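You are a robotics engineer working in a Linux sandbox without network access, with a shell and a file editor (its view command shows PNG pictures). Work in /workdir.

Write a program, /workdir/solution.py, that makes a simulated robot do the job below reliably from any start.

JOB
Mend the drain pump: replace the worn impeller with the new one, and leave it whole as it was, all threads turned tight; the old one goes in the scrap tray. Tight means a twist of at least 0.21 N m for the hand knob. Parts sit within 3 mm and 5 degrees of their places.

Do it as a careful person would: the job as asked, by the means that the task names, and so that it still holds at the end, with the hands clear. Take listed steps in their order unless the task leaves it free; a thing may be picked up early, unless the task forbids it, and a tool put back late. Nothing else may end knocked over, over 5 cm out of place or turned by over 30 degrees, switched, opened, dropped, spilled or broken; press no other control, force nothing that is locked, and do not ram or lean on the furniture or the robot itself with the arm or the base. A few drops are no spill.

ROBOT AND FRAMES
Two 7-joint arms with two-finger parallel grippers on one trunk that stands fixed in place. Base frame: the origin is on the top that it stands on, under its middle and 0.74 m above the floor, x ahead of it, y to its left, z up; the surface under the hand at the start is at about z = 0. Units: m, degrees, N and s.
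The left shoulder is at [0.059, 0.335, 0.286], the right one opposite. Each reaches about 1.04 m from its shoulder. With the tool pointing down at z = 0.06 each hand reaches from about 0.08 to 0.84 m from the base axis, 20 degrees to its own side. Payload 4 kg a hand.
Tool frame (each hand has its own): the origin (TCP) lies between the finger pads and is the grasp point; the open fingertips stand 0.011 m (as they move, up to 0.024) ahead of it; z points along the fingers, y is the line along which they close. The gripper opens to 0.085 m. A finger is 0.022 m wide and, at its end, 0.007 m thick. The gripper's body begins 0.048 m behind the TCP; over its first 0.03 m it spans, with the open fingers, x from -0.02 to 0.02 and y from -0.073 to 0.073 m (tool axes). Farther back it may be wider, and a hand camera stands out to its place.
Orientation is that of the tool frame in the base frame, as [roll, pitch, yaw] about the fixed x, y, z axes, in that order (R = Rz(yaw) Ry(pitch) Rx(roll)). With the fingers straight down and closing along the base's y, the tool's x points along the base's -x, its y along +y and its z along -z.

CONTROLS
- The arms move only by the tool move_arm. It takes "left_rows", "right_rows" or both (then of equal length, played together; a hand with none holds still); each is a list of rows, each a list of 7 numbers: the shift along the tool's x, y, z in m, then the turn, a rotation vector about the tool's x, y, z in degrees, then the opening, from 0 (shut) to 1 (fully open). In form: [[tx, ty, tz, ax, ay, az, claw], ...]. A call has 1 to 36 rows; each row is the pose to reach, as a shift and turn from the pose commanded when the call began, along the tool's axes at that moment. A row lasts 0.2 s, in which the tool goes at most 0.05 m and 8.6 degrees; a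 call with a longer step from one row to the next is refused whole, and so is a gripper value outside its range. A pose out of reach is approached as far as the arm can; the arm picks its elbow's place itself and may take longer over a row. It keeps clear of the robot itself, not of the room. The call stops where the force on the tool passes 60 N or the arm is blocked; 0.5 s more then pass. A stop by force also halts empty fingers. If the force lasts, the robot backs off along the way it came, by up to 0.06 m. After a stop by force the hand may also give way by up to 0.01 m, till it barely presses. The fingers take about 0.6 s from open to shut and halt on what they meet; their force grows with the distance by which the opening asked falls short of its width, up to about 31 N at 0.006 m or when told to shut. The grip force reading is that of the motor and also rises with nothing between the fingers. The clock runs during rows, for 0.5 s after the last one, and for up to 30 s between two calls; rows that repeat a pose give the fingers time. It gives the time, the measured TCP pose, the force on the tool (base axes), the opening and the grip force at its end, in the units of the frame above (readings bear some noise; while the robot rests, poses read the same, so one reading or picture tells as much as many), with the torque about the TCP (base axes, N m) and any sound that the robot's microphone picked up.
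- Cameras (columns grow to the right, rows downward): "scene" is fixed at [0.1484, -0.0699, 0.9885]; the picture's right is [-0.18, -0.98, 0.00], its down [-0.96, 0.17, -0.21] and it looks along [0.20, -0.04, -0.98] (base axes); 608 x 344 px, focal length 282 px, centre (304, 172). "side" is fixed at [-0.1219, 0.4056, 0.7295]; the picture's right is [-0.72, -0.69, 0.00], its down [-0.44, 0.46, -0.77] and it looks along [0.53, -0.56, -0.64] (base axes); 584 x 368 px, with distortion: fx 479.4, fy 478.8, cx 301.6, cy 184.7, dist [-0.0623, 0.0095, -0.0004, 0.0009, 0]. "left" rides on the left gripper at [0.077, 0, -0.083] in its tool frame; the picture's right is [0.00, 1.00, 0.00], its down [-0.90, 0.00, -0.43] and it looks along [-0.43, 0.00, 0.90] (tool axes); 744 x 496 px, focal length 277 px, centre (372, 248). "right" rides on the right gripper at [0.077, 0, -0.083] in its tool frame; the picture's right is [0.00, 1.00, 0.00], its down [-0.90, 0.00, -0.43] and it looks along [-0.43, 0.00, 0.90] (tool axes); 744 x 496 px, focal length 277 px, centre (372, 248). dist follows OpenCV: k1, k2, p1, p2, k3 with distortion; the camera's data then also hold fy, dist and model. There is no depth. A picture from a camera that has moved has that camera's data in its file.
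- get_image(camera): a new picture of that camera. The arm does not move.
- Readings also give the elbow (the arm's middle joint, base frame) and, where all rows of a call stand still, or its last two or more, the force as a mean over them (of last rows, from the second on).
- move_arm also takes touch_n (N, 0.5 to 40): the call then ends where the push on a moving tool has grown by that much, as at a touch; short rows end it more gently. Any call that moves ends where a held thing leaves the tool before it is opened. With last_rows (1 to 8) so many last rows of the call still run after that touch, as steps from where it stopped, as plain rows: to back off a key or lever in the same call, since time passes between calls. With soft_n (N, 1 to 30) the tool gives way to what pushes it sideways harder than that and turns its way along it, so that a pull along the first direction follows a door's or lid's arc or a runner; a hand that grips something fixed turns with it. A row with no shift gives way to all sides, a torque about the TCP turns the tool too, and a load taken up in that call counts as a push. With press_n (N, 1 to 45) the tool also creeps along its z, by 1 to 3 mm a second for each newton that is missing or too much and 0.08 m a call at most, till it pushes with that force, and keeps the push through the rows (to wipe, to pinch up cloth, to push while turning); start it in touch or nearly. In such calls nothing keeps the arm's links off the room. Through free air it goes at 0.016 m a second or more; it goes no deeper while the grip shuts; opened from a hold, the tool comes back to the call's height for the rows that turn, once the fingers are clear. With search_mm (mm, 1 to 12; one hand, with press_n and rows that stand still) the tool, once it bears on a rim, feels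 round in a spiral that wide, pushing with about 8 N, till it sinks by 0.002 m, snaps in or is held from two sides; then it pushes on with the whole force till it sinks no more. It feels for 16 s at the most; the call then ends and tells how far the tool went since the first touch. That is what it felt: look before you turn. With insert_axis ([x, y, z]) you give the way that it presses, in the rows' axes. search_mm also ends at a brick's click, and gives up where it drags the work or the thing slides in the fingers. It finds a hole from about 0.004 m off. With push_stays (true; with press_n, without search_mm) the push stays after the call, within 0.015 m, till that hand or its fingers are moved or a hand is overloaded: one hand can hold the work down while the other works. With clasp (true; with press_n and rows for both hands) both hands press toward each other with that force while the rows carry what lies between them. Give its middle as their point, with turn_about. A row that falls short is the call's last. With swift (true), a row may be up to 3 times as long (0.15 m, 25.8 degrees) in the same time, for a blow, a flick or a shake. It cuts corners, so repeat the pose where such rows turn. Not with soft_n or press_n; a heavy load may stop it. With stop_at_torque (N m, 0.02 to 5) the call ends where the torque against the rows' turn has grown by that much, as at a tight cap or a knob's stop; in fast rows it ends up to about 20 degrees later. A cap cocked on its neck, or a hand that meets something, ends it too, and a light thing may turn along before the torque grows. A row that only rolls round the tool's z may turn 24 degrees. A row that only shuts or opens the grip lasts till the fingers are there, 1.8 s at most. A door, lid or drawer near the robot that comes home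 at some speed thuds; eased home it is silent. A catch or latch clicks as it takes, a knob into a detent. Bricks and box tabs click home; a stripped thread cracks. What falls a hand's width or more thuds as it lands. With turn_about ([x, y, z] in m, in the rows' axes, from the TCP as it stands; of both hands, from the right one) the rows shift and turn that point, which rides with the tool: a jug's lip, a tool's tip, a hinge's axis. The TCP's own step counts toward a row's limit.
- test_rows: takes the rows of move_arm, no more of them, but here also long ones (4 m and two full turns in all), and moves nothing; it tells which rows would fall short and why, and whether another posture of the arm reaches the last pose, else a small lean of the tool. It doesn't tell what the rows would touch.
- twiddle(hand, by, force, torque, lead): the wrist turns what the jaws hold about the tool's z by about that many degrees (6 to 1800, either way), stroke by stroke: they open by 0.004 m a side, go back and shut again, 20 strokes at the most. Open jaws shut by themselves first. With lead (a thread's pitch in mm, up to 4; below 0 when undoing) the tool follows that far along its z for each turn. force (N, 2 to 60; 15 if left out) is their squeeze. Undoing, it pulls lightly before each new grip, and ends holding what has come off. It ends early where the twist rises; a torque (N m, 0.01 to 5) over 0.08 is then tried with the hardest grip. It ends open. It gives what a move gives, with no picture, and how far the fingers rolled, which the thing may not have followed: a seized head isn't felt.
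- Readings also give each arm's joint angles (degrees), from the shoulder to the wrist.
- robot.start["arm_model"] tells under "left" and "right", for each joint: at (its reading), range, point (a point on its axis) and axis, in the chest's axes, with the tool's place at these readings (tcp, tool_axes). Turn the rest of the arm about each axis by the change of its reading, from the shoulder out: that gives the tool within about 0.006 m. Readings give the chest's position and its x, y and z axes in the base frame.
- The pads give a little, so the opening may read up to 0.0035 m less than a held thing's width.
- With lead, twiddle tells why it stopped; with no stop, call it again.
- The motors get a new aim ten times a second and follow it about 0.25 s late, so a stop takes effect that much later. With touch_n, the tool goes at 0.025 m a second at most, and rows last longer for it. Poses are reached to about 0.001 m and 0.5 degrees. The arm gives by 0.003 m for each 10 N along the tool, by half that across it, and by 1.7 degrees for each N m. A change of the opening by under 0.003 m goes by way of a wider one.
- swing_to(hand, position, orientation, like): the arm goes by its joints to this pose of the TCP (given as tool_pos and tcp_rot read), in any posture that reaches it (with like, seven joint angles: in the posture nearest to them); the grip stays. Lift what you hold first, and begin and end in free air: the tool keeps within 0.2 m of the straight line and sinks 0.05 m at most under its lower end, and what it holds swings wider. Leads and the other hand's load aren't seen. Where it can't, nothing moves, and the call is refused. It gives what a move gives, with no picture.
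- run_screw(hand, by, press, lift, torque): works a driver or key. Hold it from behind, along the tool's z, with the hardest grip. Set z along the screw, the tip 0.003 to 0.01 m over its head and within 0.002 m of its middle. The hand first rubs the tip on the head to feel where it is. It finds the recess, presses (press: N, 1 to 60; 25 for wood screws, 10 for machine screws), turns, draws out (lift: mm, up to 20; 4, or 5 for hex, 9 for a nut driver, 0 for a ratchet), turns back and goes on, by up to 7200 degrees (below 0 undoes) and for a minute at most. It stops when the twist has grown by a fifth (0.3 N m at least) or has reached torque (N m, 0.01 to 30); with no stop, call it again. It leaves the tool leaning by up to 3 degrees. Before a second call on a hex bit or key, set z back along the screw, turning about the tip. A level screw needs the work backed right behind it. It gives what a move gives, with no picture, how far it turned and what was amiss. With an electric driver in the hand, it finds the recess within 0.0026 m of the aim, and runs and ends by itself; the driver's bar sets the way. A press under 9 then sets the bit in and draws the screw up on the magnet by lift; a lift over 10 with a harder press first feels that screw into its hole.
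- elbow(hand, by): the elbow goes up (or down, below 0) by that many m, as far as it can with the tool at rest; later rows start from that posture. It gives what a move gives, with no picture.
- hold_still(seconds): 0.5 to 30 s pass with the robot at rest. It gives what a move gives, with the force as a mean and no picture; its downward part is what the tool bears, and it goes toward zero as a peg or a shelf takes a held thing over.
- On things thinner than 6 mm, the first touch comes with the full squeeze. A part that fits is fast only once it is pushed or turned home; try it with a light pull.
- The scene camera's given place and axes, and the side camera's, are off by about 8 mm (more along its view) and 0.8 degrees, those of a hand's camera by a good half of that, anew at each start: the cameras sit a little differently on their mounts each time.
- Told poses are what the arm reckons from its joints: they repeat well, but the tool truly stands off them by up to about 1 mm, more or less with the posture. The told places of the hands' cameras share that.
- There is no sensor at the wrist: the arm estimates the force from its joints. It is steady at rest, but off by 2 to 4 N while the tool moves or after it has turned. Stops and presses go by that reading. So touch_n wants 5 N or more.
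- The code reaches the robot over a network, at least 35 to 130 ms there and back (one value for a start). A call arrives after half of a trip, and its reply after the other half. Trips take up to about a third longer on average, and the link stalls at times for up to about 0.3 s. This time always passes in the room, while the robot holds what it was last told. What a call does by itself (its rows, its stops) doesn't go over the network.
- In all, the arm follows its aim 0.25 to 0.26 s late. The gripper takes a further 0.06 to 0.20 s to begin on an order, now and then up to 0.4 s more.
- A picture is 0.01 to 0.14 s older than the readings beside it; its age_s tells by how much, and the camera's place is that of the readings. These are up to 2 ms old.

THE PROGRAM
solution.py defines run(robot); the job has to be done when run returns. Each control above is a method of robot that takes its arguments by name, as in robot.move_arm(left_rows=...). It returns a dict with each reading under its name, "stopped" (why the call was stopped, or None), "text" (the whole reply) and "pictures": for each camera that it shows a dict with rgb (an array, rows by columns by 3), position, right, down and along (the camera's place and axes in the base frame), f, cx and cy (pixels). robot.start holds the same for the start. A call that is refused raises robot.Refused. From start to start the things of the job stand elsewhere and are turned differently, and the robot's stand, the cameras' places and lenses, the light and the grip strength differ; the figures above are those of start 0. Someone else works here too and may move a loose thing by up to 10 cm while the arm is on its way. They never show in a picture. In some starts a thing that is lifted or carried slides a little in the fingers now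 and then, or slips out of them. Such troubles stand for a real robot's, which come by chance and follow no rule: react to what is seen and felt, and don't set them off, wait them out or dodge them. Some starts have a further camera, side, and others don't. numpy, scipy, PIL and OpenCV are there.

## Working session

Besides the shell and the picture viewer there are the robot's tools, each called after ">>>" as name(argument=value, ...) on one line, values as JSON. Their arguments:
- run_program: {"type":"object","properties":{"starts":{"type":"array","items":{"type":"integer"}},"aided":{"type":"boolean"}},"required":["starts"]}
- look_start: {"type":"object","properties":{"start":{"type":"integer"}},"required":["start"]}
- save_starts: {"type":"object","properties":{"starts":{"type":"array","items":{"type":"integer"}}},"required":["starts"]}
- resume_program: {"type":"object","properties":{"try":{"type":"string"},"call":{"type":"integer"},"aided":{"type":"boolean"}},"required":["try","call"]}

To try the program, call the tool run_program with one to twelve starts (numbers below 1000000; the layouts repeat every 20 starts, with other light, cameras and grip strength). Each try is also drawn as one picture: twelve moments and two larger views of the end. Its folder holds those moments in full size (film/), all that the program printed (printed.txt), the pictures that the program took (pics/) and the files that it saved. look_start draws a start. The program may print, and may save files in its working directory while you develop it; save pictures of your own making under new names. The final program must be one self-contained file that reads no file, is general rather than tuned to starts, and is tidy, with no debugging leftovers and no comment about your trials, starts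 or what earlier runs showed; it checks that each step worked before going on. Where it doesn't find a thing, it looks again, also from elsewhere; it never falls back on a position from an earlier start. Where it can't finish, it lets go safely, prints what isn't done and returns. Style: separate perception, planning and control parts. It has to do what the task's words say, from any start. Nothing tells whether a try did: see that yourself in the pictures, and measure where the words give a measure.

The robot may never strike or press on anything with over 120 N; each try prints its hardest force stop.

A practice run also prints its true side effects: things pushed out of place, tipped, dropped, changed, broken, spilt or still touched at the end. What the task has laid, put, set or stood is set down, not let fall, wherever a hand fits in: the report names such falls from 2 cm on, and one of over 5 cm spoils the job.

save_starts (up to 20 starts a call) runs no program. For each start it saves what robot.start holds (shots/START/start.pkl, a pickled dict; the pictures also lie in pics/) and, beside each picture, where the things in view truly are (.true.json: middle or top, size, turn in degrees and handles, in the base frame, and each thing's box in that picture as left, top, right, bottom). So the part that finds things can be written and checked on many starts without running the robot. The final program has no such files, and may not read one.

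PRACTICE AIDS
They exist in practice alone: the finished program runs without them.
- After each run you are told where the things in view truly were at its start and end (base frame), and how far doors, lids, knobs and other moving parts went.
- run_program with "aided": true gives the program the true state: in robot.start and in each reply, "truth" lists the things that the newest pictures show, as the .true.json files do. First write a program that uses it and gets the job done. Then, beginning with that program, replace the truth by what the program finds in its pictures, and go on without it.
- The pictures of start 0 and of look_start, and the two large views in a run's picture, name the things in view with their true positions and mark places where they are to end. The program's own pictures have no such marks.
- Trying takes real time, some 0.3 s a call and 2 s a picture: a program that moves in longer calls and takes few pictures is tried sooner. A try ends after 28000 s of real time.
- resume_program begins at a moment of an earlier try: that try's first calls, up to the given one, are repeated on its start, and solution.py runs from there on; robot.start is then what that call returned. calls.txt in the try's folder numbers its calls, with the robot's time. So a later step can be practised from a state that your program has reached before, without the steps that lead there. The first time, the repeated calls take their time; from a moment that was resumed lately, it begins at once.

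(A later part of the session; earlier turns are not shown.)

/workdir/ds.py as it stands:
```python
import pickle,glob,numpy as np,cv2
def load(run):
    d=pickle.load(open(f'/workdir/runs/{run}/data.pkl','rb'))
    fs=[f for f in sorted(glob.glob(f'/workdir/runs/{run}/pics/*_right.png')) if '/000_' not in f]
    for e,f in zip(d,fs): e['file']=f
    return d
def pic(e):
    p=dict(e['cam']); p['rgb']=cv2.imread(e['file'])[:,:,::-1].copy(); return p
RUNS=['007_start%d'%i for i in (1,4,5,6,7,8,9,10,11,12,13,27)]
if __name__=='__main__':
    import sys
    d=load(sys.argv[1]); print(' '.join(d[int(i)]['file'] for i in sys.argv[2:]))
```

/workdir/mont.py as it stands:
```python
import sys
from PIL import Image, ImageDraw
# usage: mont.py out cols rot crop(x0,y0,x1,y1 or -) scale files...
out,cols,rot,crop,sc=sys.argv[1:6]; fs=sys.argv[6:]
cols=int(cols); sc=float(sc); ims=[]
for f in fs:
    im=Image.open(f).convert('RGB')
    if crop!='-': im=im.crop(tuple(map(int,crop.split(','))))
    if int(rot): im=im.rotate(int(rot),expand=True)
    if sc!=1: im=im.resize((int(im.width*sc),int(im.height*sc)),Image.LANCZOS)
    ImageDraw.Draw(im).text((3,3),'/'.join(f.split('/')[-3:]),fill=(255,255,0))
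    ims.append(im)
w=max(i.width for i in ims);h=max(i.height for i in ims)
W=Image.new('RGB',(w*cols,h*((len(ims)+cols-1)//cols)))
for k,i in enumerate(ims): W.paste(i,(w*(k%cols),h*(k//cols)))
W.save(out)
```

View /workdir/v/a.png

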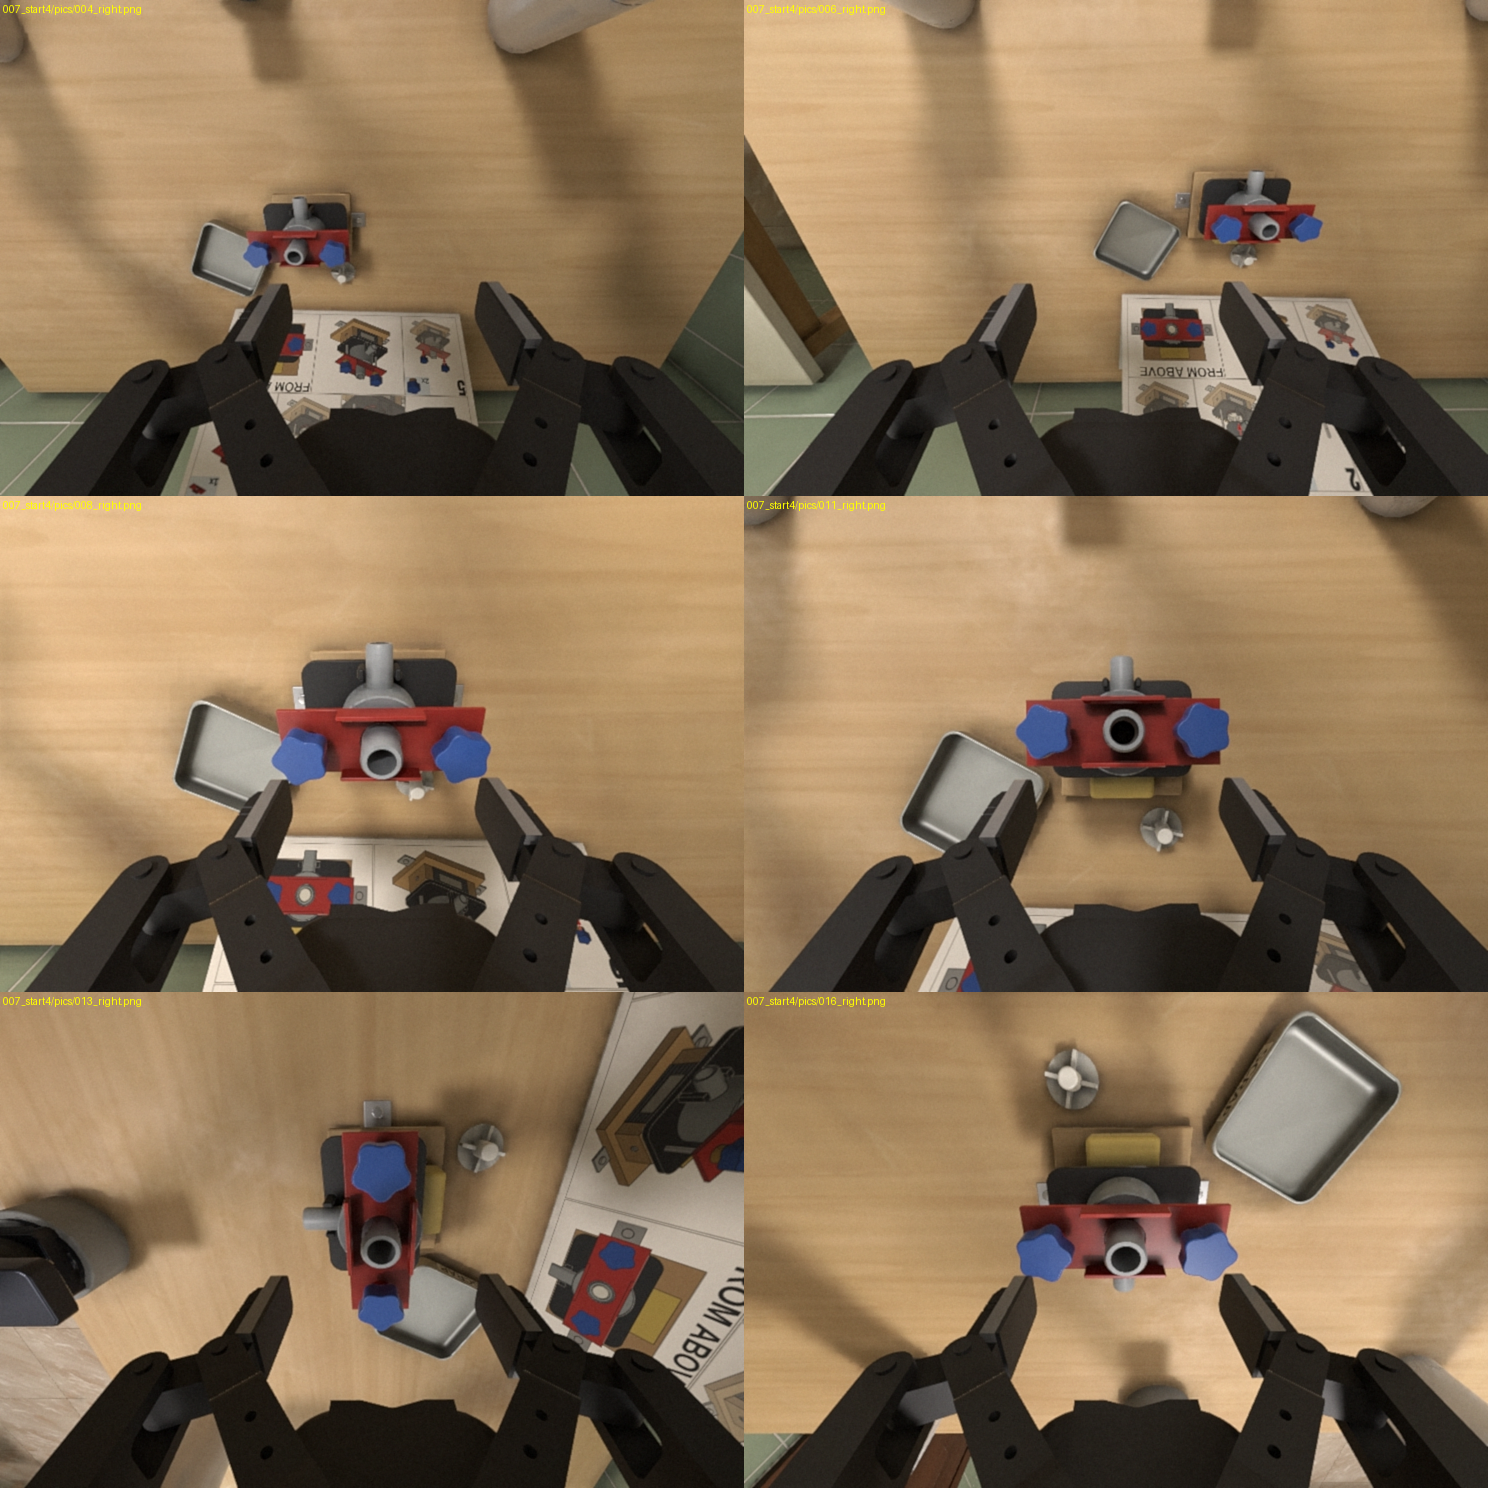

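View /workdir/v/b.png

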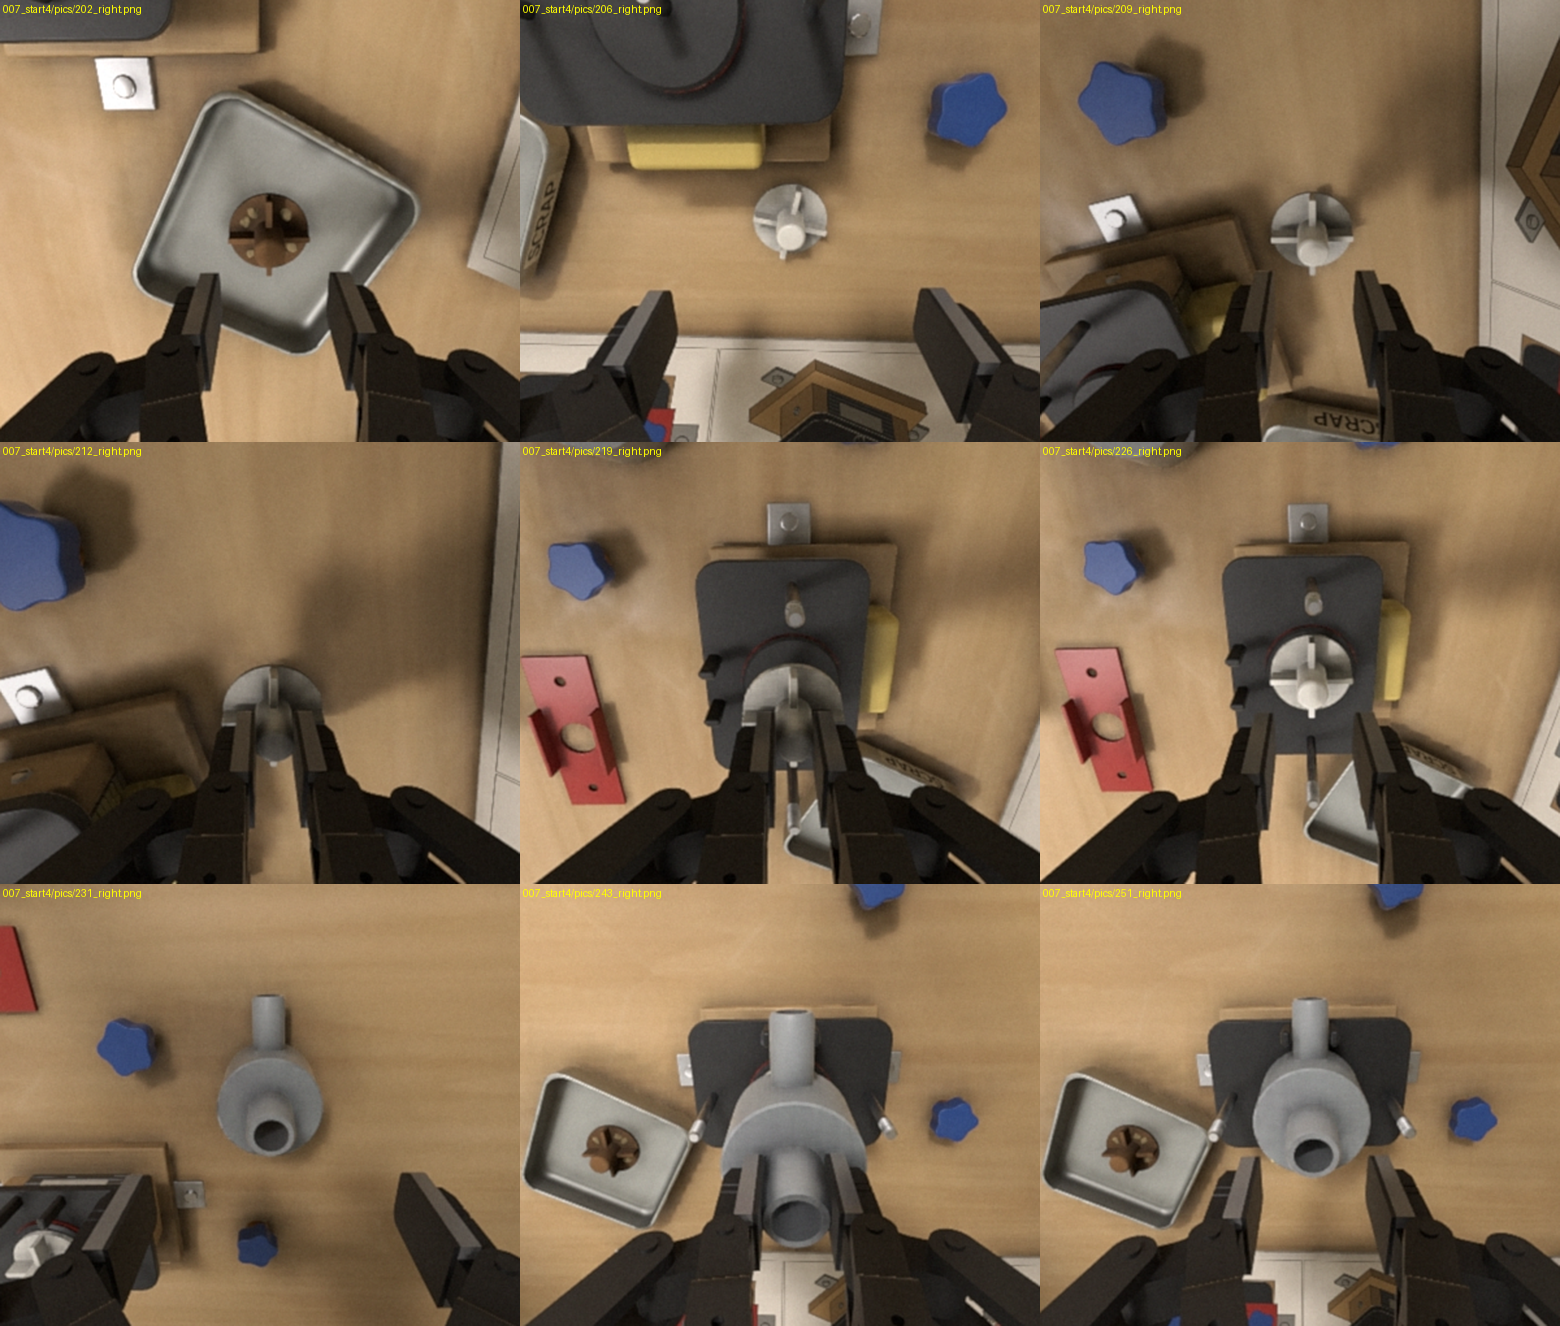

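```bash
cd /workdir && python3 mont.py v/a.png 3 0 72,0,672,340 0.85 $(for s in 1 4 5 6 7 8 9 10 11 12 13 27; do python3 ds.py 007_start$s 1; done); python3 mont.py v/b.png 4 0 - 0.52 $(for s in $(seq 0 19); do ls shots/$s/pics/*left.png; done)
```

```text
(no output)
```

View /workdir/v/a.png

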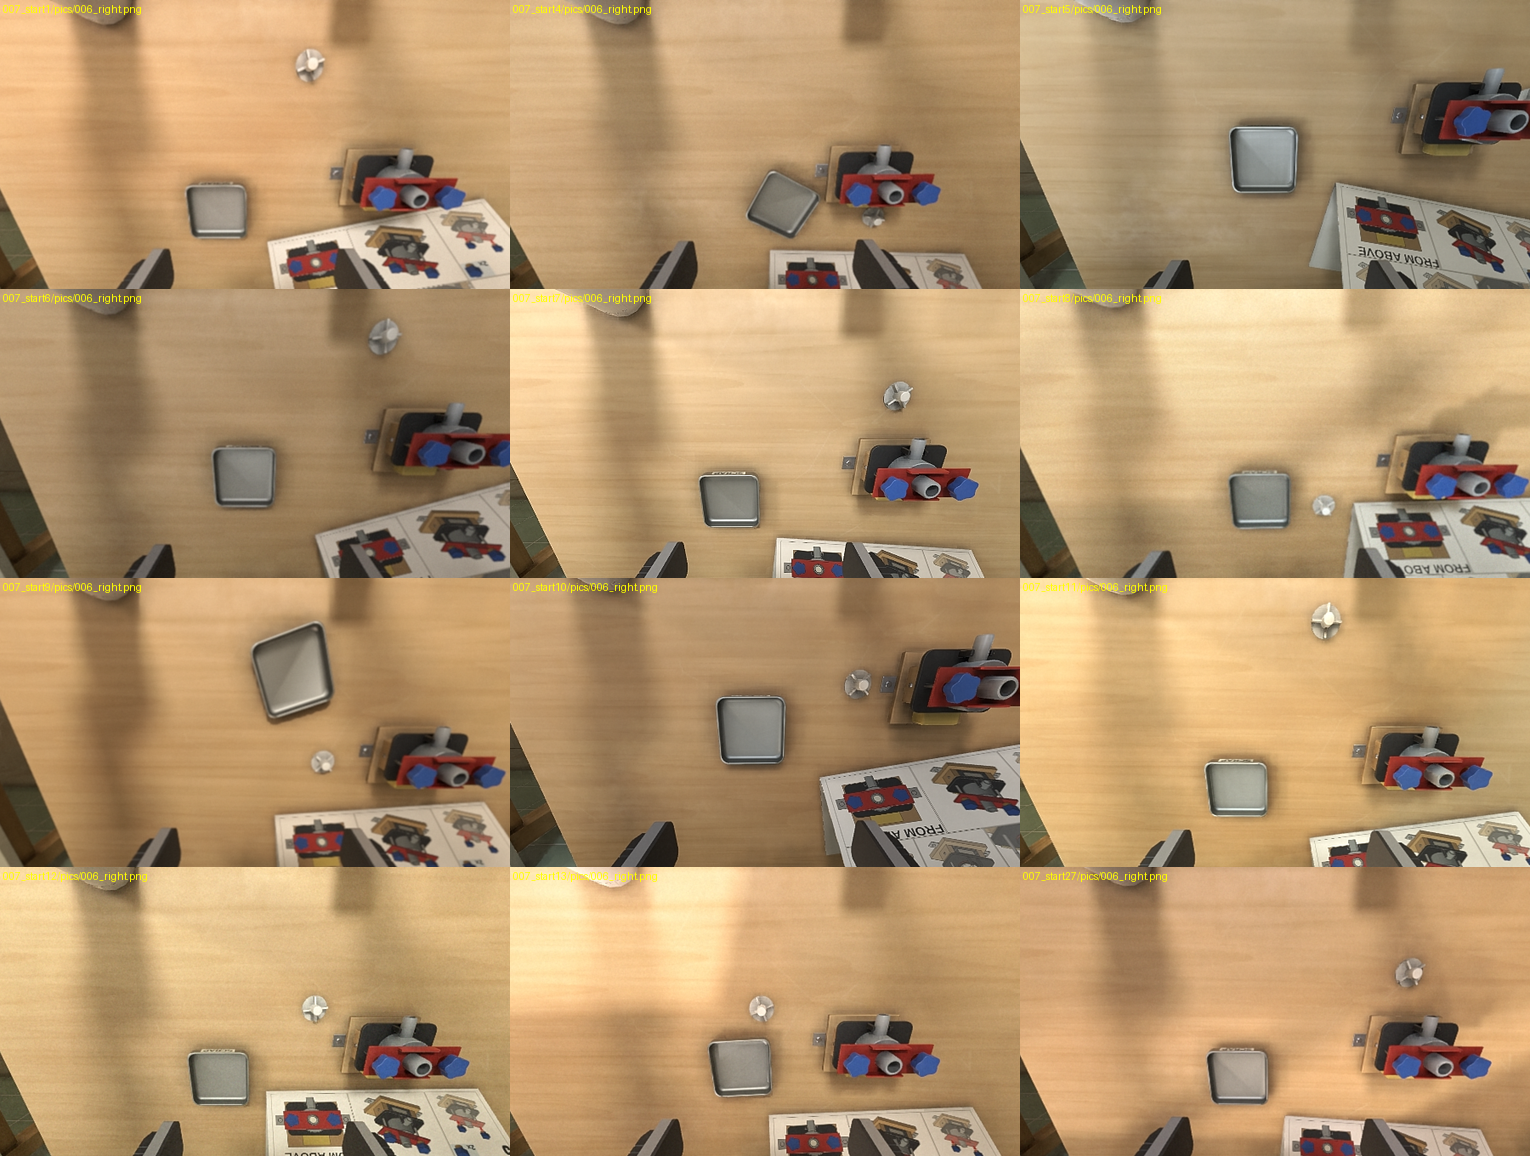

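View /workdir/v/b.png

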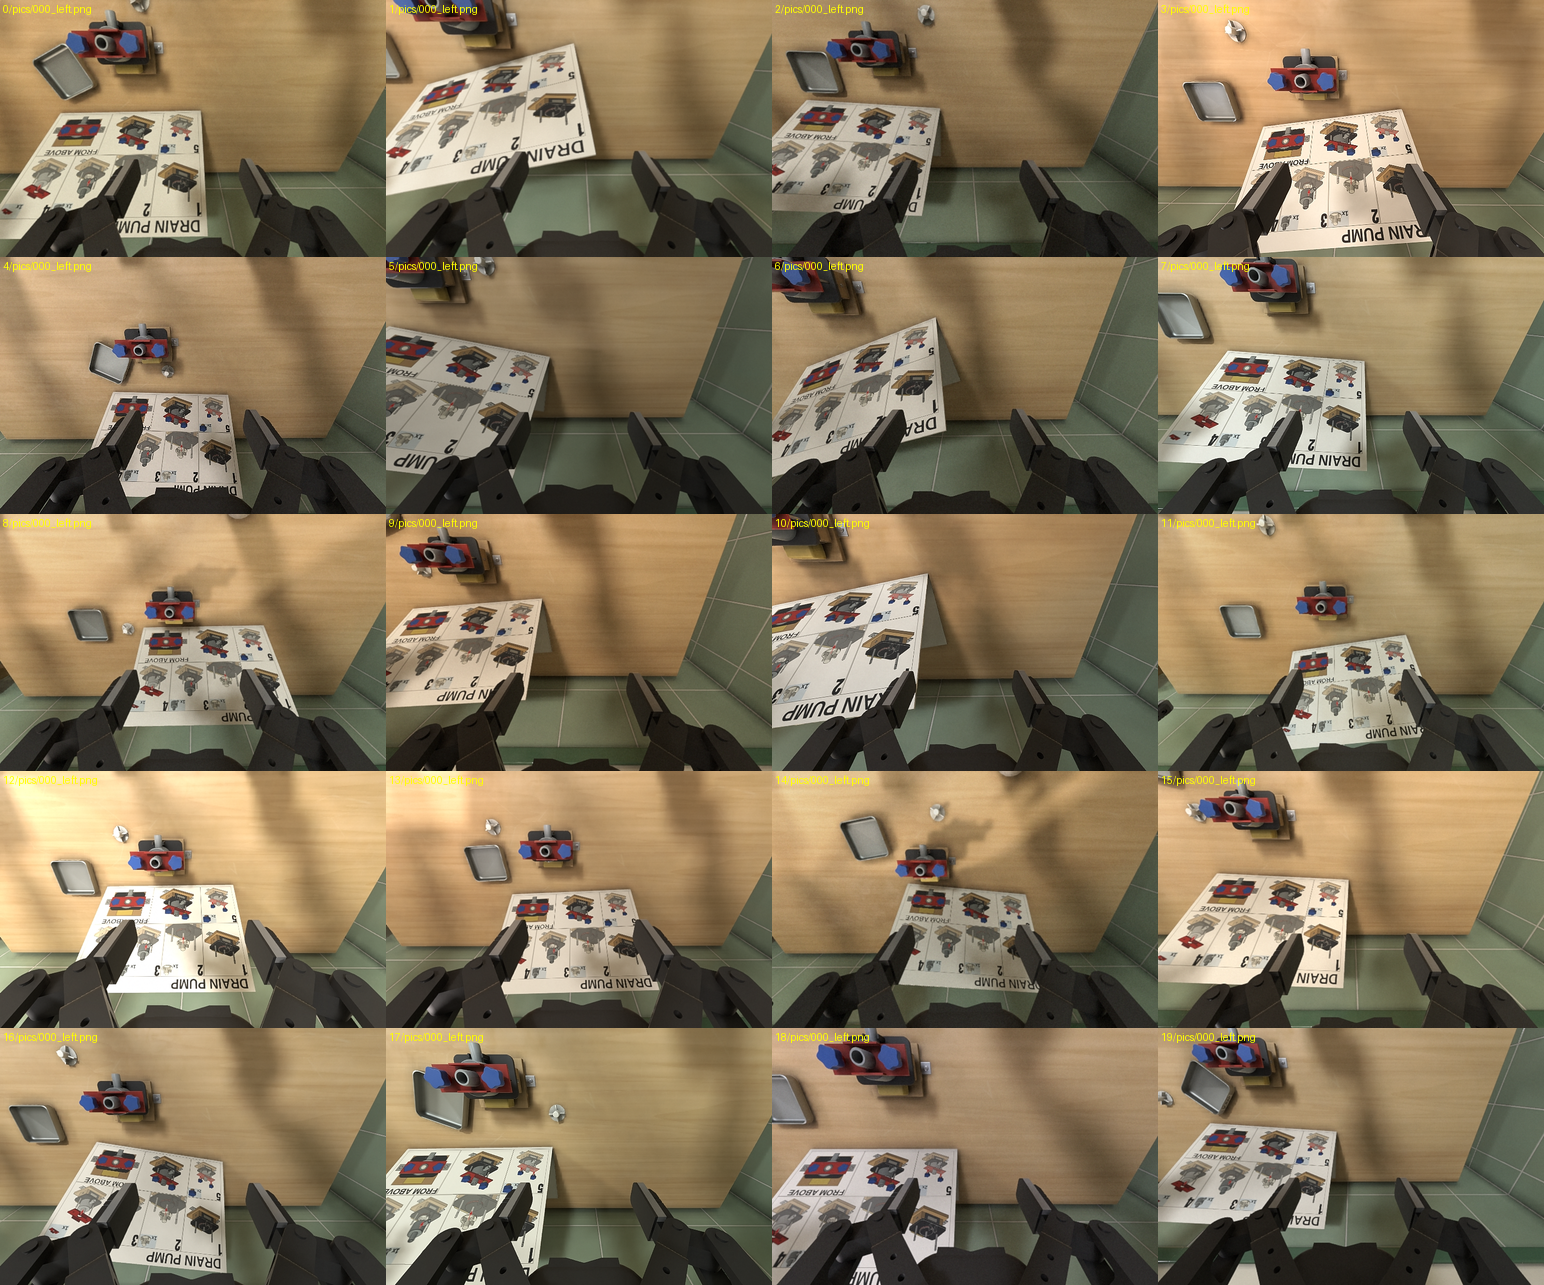

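```bash
cd /workdir && python3 - <<'E'
import json,glob,numpy as np
for s in range(20):
    T={}
    for f in glob.glob(f'shots/{s}/pics/*.true.json'):
        j=json.load(open(f))
        for t in (j if isinstance(j,list) else j.get('things',j)):
            T[t['name']]=t
    o=f'{s:2d} '
    for n in ('clamp plate','new impeller','scrap tray'):
        if n not in T: o+=n+' ?'; continue
        c=np.array(T[n]['centre'][:2]); o+=f"{n[-5:]} {c} {T[n]['yaw']:5.0f} L{np.hypot(*(c-[.059,.335])):.2f} R{np.hypot(*(c-[.059,-.335])):.2f} | "
    print(o,T['leaflet']['centre'][:2],T['leaflet']['yaw'])
E
grep -h "  T " runs/007_start11/log.txt | cut -c1-120 | head -70
```

```text
 0 plate [0.325 0.   ]   -90 L0.43 R0.43 | eller [0.231 0.039]  -157 L0.34 R0.41 |  tray [ 0.383 -0.173]    22 L0.60 R0.36 |  [0.588, -0.029] -89.0
 1 plate [0.325 0.1  ]   -90 L0.35 R0.51 | eller [ 0.157 -0.036]    21 L0.38 R0.31 |  tray [ 0.395 -0.19 ]   -90 L0.62 R0.37 |  [0.516, 0.133] -77.0
 2 plate [0.275 0.05 ]   -90 L0.36 R0.44 | eller [0.19  0.168]    56 L0.21 R0.52 |  tray [ 0.327 -0.159]   -91 L0.56 R0.32 |  [0.517, -0.029] -94.0
 3 plate [0.325 0.   ]   -90 L0.43 R0.43 | eller [ 0.229 -0.178]    99 L0.54 R0.23 |  tray [ 0.395 -0.29 ]   -90 L0.71 R0.34 |  [0.54, 0.045] -82.0
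 4 plate [0.325 0.05 ]   -90 L0.39 R0.47 | eller [0.42 0.09]   167 L0.44 R0.56 |  tray [ 0.389 -0.093]   151 L0.54 R0.41 |  [0.602, 0.091] -92.0
 5 plate [0.225 0.15 ]   -90 L0.25 R0.51 | eller [0.207 0.273]  -177 L0.16 R0.63 |  tray [ 0.295 -0.14 ]   -90 L0.53 R0.31 |  [0.472, 0.176] -101.0
 6 plate [0.275 0.15 ]   -90 L0.28 R0.53 | eller [0.133 0.067]  -173 L0.28 R0.41 |  tray [ 0.345 -0.14 ]   -90 L0.55 R0.35 |  [0.499, 0.233] -72.0
 7 plate [0.325 0.1  ]   -90 L0.35 R0.51 | eller [0.214 0.09 ]   125 L0.29 R0.45 |  tray [ 0.395 -0.19 ]   -90 L0.62 R0.37 |  [0.599, 0.102] -94.0
 8 plate [0.325 0.15 ]   -90 L0.32 R0.55 | eller [ 0.412 -0.019]    37 L0.50 R0.47 |  tray [ 0.395 -0.14 ]   -90 L0.58 R0.39 |  [0.499, 0.248] -89.0
 9 plate [0.325 0.15 ]   -90 L0.32 R0.55 | eller [0.346 0.003]    48 L0.44 R0.44 |  tray [ 0.198 -0.065]  -162 L0.42 R0.30 |  [0.541, 0.135] -86.0
10 plate [0.225 0.15 ]   -90 L0.25 R0.51 | eller [0.225 0.03 ]   -44 L0.35 R0.40 |  tray [ 0.295 -0.14 ]   -90 L0.53 R0.31 |  [0.443, 0.208] -80.0
11 plate [0.325 0.1  ]   -90 L0.35 R0.51 | eller [ 0.135 -0.05 ]   177 L0.39 R0.29 |  tray [ 0.395 -0.19 ]   -90 L0.62 R0.37 |  [0.575, 0.176] -81.0
12 plate [0.325 0.1  ]   -90 L0.35 R0.51 | eller [ 0.268 -0.022]    98 L0.41 R0.38 |  tray [ 0.395 -0.19 ]   -90 L0.62 R0.37 |  [0.521, 0.111] -89.0
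13 plate [0.325 0.05 ]   -90 L0.39 R0.47 | eller [ 0.271 -0.124]   113 L0.51 R0.30 |  tray [ 0.375 -0.162]     3 L0.59 R0.36 |  [0.573, 0.104] -87.0
14 plate [0.325 0.1  ]   -90 L0.35 R0.51 | eller [0.188 0.134]    58 L0.24 R0.49 |  tray [ 0.259 -0.082]   100 L0.46 R0.32 |  [0.518, 0.213] -96.0
15 plate [0.325 0.2  ]   -90 L0.30 R0.60 | eller [0.318 0.018]   116 L0.41 R0.44 |  tray [ 0.189 -0.036]   168 L0.39 R0.33 |  [0.592, 0.211] -93.0
16 plate [0.325 0.1  ]   -90 L0.35 R0.51 | eller [ 0.222 -0.045]   161 L0.41 R0.33 |  tray [ 0.395 -0.19 ]   -90 L0.62 R0.37 |  [0.585, 0.153] -100.0
17 plate [0.325 0.   ]   -90 L0.43 R0.43 | eller [0.399 0.13 ]    95 L0.40 R0.58 |  tray [ 0.371 -0.149]    68 L0.58 R0.36 |  [0.592, -0.098] -89.0
18 plate [0.325 0.15 ]   -90 L0.32 R0.55 | eller [ 0.185 -0.076]    83 L0.43 R0.29 |  tray [ 0.395 -0.14 ]   -90 L0.58 R0.39 |  [0.621, 0.08] -90.0
19 plate [0.275 0.2  ]   -90 L0.25 R0.58 | eller [ 0.367 -0.116]  -120 L0.55 R0.38 |  tray [0.342 0.04 ]   138 L0.41 R0.47 |  [0.555, 0.198] -94.0
  T lifted knob 125.7 hand knob rel [  0.   -1.  -26.2] yaw -53.0 tilt 3 op 0.03
  T carried knob 129.9 hand knob rel [  0.2  -0.6 -26.4] yaw -53.0 tilt 3 op 0.03
  T parked knob 134.8 hand knob rel [  1.1  -0.1 -65.8] yaw -53.0 tilt 0 op 0.0449
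  T lifted knob 241.7 hand knob rel [ -0.4   0.2 -26.6] yaw -54.0 tilt 0 op 0.03
  T carried knob 246.3 hand knob rel [  0.3  -0.2 -26.6] yaw -54.0 tilt 0 op 0.03
  T parked knob 250.3 hand knob rel [  0.3  -0.7 -66.6] yaw -54.0 tilt 0 op 0.0449
  T over plate 255.5 clamp plate rel [  0.    0.  -57.3] yaw -90.0 tilt 0 op 0.0576
  T gripped plate 258.6 clamp plate rel [  0.3   0.  -17.6] yaw -90.0 tilt 0 op 0.0439
  T lifted plate 261.0 clamp plate rel [  0.1  -0.2 -17.5] yaw -90.0 tilt 0 op 0.0439
  T carried plate 264.9 clamp plate rel [  0.5  -0.6 -17.9] yaw -90.0 tilt 0 op 0.0439
  T parked plate 269.1 clamp plate rel [ -0.3   1.1 -58.3] yaw -90.0 tilt 0 op 0.058
  T over housing 275.1 pump housing rel [-14.1  -0.5 -74.6] yaw -90.0 tilt 0 op 0.04
  T gripped housing 277.7 pump housing rel [-14.2   0.1 -34.4] yaw -90.0 tilt 0 op 0.024
  T lifted housing 280.5 pump housing rel [-15.1  -0.2 -34.5] yaw -90.0 tilt 0 op 0.024
  T carried housing 283.9 pump housing rel [-14.1  -0.3 -34.2] yaw -90.0 tilt 0 op 0.024
  T parked housing 288.1 pump housing rel [-14.7  -0.5 -74.6] yaw -90.0 tilt 0 op 0.0496
  T over worn 294.1 worn impeller rel [  0.   -0.1 -67.9] yaw -90.0 tilt 0 op 0.0295
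  T gripped worn 296.7 worn impeller rel [ -0.4  -0.1 -27.7] yaw -90.0 tilt 0 op 0.0149
  T lifted worn 299.1 worn impeller rel [  0.   -0.1 -27.9] yaw -90.0 tilt 0 op 0.0149
  T carried worn 303.6 worn impeller rel [  0.   -0.3 -27.7] yaw -90.0 tilt 0 op 0.0149
  T parked worn 308.0 worn impeller rel [ -0.5   1.1 -67.8] yaw -90.0 tilt 0 op 0.0396
  T over new 314.7 new impeller rel [  0.2   0.3 -68. ] yaw 177.0 tilt 0 op 0.0304
  T gripped new 317.3 new impeller rel [  0.1   0.  -27.8] yaw 177.0 tilt 0 op 0.0149
  T lifted new 318.5 new impeller rel [  0.5   0.  -27.9] yaw 177.0 tilt 1 op 0.0149
  T carried new 324.7 new impeller rel [ -0.1  -0.9 -28.1] yaw 81.0 tilt 1 op 0.0149
  T in new 328.2 new impeller rel [ -0.1  -0.2 -28.8] yaw 81.0 tilt 0 op 0.0149
  T seated new 332.4 new impeller rel [ -0.1   0.6 -67.7] yaw 80.0 tilt 0 op 0.0304
  T over housing 338.8 pump housing rel [-13.6   0.3 -73.9] yaw -90.0 tilt 0 op 0.0404
  T gripped housing 341.3 pump housing rel [-14.   -0.1 -33.7] yaw -90.0 tilt 0 op 0.024
  T lifted housing 342.5 pump housing rel [-13.3  -0.6 -33.8] yaw -90.0 tilt 0 op 0.024
  T carried housing 347.5 pump housing rel [-13.6  -0.7 -33.6] yaw -90.0 tilt 0 op 0.024
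  T in housing 352.5 pump housing rel [-13.9   0.  -33.8] yaw -90.0 tilt 0 op 0.024
  T seated housing 357.8 pump housing rel [-14.   -0.1 -73.9] yaw -90.0 tilt 0 op 0.0396
  T over plate 363.9 clamp plate rel [  0.6   0.7 -57.8] yaw -90.0 tilt 0 op 0.058
  T gripped plate 367.0 clamp plate rel [  0.3   0.2 -17.7] yaw -90.0 tilt 0 op 0.0439
  T lifted plate 368.2 clamp plate rel [  0.6   0.3 -17.2] yaw -90.0 tilt 0 op 0.0439
  T carried plate 372.8 clamp plate rel [  0.6  -0.1 -18.1] yaw -90.0 tilt 0 op 0.0439
  T in plate 377.7 clamp plate rel [  0.3   0.4 -17.6] yaw -90.0 tilt 0 op 0.0439
  T seated plate 382.3 clamp plate rel [  0.2   0.2 -57.9] yaw -90.0 tilt 0 op 0.058
  T over knob 387.8 hand knob rel [ -0.5   0.2 -66.9] yaw -53.0 tilt 0 op 0.0449
  T gripped knob 390.7 hand knob rel [ -0.3  -0.1 -27.9] yaw -53.0 tilt 0 op 0.03
  T lifted knob 392.0 hand knob rel [  0.4  -0.9 -28.1] yaw -53.0 tilt 0 op 0.03
  T carried knob 398.9 hand knob rel [ -0.2   0.1 -31.1] yaw 54.0 tilt 0 op 0.03
  T stuck knob 401.2 hand knob rel [  0.   -0.5 -31.3] yaw 54.0 tilt 0 op 0.03
  T in knob 418.4 hand knob rel [  0.4  -0.3 -30.5] yaw 52.0 tilt 0 op 0.03
  T caught 425.5 hand knob rel [ -0.1  -0.2 -29.6] yaw 125.0 tilt 0 op 0.03
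  T tight 538.2 hand knob rel [ -0.9   4.4 -56.5] yaw -110.0 tilt 0 op 0.0389
  T over knob 546.2 hand knob rel [ -1.5   5.8 -59. ] yaw -54.0 tilt 0 op 0.0451
  T gripped knob 548.8 hand knob rel [  0.6   5.7 -19.2] yaw -55.0 tilt 0 op 0.03
  T lifted knob 550.1 hand knob rel [  0.2   6.5 -19.5] yaw -54.0 tilt 0 op 0.03
  T carried knob 556.8 hand knob rel [ -6.1  -2.5 -19.2] yaw 53.0 tilt 1 op 0.03
  T in knob 559.3 hand knob rel [ -6.4  -2.7 -19.2] yaw 53.0 tilt 1 op 0.03
  T caught 566.2 hand knob rel [ -0.1  -6.8 -19. ] yaw 125.0 tilt 0 op 0.03
  T tight 677.1 hand knob rel [  0.4   4.6 -61.6] yaw 62.0 tilt 0 op 0.0396
```

```bash
cd /workdir && for s in 5 6 12; do echo == $s; grep -h "  T \(lifted\|carried\|in \)" runs/007_start$s/log.txt | sed 's/hand knob\|clamp plate\|pump housing\|worn impeller\|new impeller//' | cut -c5-90; done; cat runs/007_start5/printed.txt
```

```text
== 5
lifted knob 125.7  rel [ -0.6   0.  -27.5] yaw -53.0 tilt 1 op 0.03
carried knob 129.4  rel [  0.3   0.5 -27.7] yaw -53.0 tilt 1 op 0.03
lifted knob 242.3  rel [  0.4   0.1 -26.8] yaw -53.0 tilt 0 op 0.03
carried knob 246.2  rel [ -0.1  -0.6 -27.4] yaw -53.0 tilt 0 op 0.03
lifted plate 261.1  rel [ -0.1   0.2 -18.1] yaw -90.0 tilt 0 op 0.044
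carried plate 265.2  rel [ -0.1   0.2 -20.5] yaw -90.0 tilt 0 op 0.044
lifted housing 281.2  rel [-15.2   0.  -34. ] yaw -90.0 tilt 0 op 0.024
carried housing 284.9  rel [-15.    0.1 -34.1] yaw -90.0 tilt 0 op 0.024
lifted worn 300.3  rel [  0.3   0.3 -27.4] yaw -90.0 tilt 1 op 0.0147
carried worn 305.3  rel [ -0.4   0.9 -30.4] yaw -81.0 tilt 2 op 0.0145
lifted new 319.8  rel [ -7.   16.7 -55.9] yaw -177.0 tilt 0 op 0.0
carried new 327.8  rel [ -10.4  140.9 -116.8] yaw -177.0 tilt 0 op 0.0
in new 331.3  rel [-11.  140.5 -88.6] yaw -177.0 tilt 0 op 0.0
lifted housing 346.6  rel [ 15.1  37.4 -64.1] yaw -90.0 tilt 0 op 0.0
carried housing 351.4  rel [  28.1 -125.7 -131.9] yaw -90.0 tilt 0 op 0.0
in housing 356.5  rel [  28.5 -125.7  -88.9] yaw -90.0 tilt 0 op 0.0
lifted plate 373.4  rel [ 23.5  21.4 -20.4] yaw -97.0 tilt 0 op 0.0027
carried plate 378.4  rel [ 23.5  21.6 -20.1] yaw -97.0 tilt 0 op 0.0027
in plate 399.1  rel [ 23.5  20.7 -19.3] yaw -98.0 tilt 0 op 0.0027
lifted knob 413.6  rel [ -0.3   1.6 -20.9] yaw -51.0 tilt 0 op 0.03
carried knob 420.2  rel [ -1.7  -0.5 -20.8] yaw 56.0 tilt 1 op 0.03
in knob 422.7  rel [ -1.8  -0.3 -21. ] yaw 56.0 tilt 1 op 0.03
lifted knob 554.4  rel [ -0.2   4.8 -29.4] yaw -52.0 tilt 1 op 0.03
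carried knob 561.2  rel [ -4.6  -1.2 -29. ] yaw 56.0 tilt 1 op 0.03
in knob 573.5  rel [ -4.   -0.8 -29.3] yaw 56.0 tilt 0 op 0.03
== 6
lifted knob 126.4  rel [  0.4  -0.1 -26. ] yaw -53.0 tilt 3 op 0.0301
carried knob 130.1  rel [ -0.3  -0.3 -28.9] yaw -54.0 tilt 3 op 0.0301
lifted knob 242.4  rel [  0.6   0.  -26.2] yaw -52.0 tilt 3 op 0.0304
carried knob 246.5  rel [  0.2   1.  -29. ] yaw -54.0 tilt 2 op 0.0301
lifted plate 261.3  rel [  0.3  -0.1 -18.2] yaw -90.0 tilt 0 op 0.0442
carried plate 266.2  rel [  0.3  -0.8 -17.8] yaw -90.0 tilt 0 op 0.0442
lifted housing 282.6  rel [-14.   -0.6 -33.8] yaw -90.0 tilt 0 op 0.024
carried housing 287.9  rel [-14.7   0.2 -34.2] yaw -90.0 tilt 0 op 0.024
lifted worn 304.1  rel [  0.2  -0.2 -27.9] yaw -90.0 tilt 0 op 0.0147
carried worn 309.0  rel [  0.3  -0.1 -27.7] yaw -90.0 tilt 0 op 0.0147
lifted new 326.1  rel [ -0.9   0.1 -28.4] yaw -173.0 tilt 0 op 0.0147
carried new 333.0  rel [  0.1   0.3 -27.7] yaw 91.0 tilt 1 op 0.0147
in new 336.7  rel [  0.2   0.2 -27.9] yaw 91.0 tilt 0 op 0.0147
lifted housing 357.3  rel [-39.4   0.1 -64.3] yaw -78.0 tilt 0 op 0.0
carried housing 362.5  rel [-102.9  163.  -132.6] yaw -78.0 tilt 0 op 0.0
in housing 367.6  rel [-102.8  163.   -88.6] yaw -78.0 tilt 0 op 0.0
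lifted plate 383.4  rel [-20.    3.6 -19.9] yaw -90.0 tilt 0 op 0.0029
carried plate 388.5  rel [-20.6   3.9 -19.8] yaw -90.0 tilt 0 op 0.0029
in plate 397.7  rel [-20.5   3.3 -20. ] yaw -90.0 tilt 1 op 0.0029
lifted knob 412.8  rel [ -0.2   0.8 -26.1] yaw -54.0 tilt 0 op 0.0301
carried knob 419.5  rel [ -0.1  -0.4 -28.9] yaw 54.0 tilt 0 op 0.0301
in knob 421.7  rel [ -0.3  -0.2 -28.6] yaw 54.0 tilt 0 op 0.0301
lifted knob 547.1  rel [  0.1   0.  -27.9] yaw -54.0 tilt 0 op 0.0301
carried knob 553.9  rel [ -0.3  -0.2 -30.9] yaw 54.0 tilt 0 op 0.0301
in knob 573.1  rel [ -0.3  -0.2 -31.4] yaw 52.0 tilt 0 op 0.0301
== 12
lifted knob 131.7  rel [  0.1  -0.2 -26.7] yaw -53.0 tilt 2 op 0.0301
carried knob 135.4  rel [  0.   -0.4 -27. ] yaw -53.0 tilt 2 op 0.0301
lifted knob 253.9  rel [  0.3  -0.3 -27. ] yaw -53.0 tilt 0 op 0.0301
carried knob 258.5  rel [ -0.3  -0.5 -26.7] yaw -53.0 tilt 0 op 0.0301
lifted plate 273.7  rel [  0.7  -0.5 -17.2] yaw -90.0 tilt 0 op 0.044
carried plate 278.1  rel [ -0.2  -0.2 -21.6] yaw -90.0 tilt 0 op 0.044
lifted housing 294.5  rel [-14.9  -0.1 -34.4] yaw -90.0 tilt 0 op 0.0239
carried housing 298.9  rel [-14.7  -0.6 -34.9] yaw -90.0 tilt 0 op 0.0239
lifted worn 316.8  rel [  0.   -0.5 -28.2] yaw -90.0 tilt 0 op 0.0149
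carried worn 322.9  rel [  0.6   0.3 -28. ] yaw -90.0 tilt 0 op 0.0149
lifted new 339.9  rel [ -0.9   0.5 -27.5] yaw 98.0 tilt 1 op 0.0149
carried new 346.9  rel [  0.2   0.7 -28.3] yaw 0.0 tilt 1 op 0.0149
in new 352.1  rel [ -0.5   0.8 -27.8] yaw 0.0 tilt 0 op 0.0149
lifted housing 367.9  rel [-13.9   0.9 -34.4] yaw -90.0 tilt 0 op 0.0239
carried housing 373.1  rel [-14.   -0.1 -34.6] yaw -90.0 tilt 0 op 0.0239
in housing 378.5  rel [-13.9   0.  -34.5] yaw -90.0 tilt 0 op 0.0239
lifted plate 394.9  rel [ -0.1  -0.6 -18.1] yaw -90.0 tilt 0 op 0.044
carried plate 400.1  rel [  0.3  -0.4 -18. ] yaw -90.0 tilt 0 op 0.044
in plate 405.2  rel [  0.1  -0.3 -17.8] yaw -90.0 tilt 0 op 0.044
lifted knob 419.6  rel [  0.4   0.  -26.5] yaw -53.0 tilt 0 op 0.0301
carried knob 426.8  rel [  0.1   0.1 -30. ] yaw 54.0 tilt 0 op 0.0301
in knob 446.7  rel [ -0.7   0.3 -29.2] yaw 54.0 tilt 0 op 0.0301
lifted knob 580.3  rel [  0.    3.3 -24.8] yaw -55.0 tilt 0 op 0.0301
carried knob 587.2  rel [ -2.8  -0.5 -24.4] yaw 53.0 tilt 1 op 0.0301
in knob 589.3  rel [ -2.3  -0.5 -24.7] yaw 53.0 tilt 1 op 0.0301
```

```bash
cd /workdir && mkdir -p src && python3 mont.py v/a.png 3 0 282,170,462,330 3 $(python3 ds.py 007_start7 2 9 8 17 28 29 27 35 34)
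```

```text
(no output)
```

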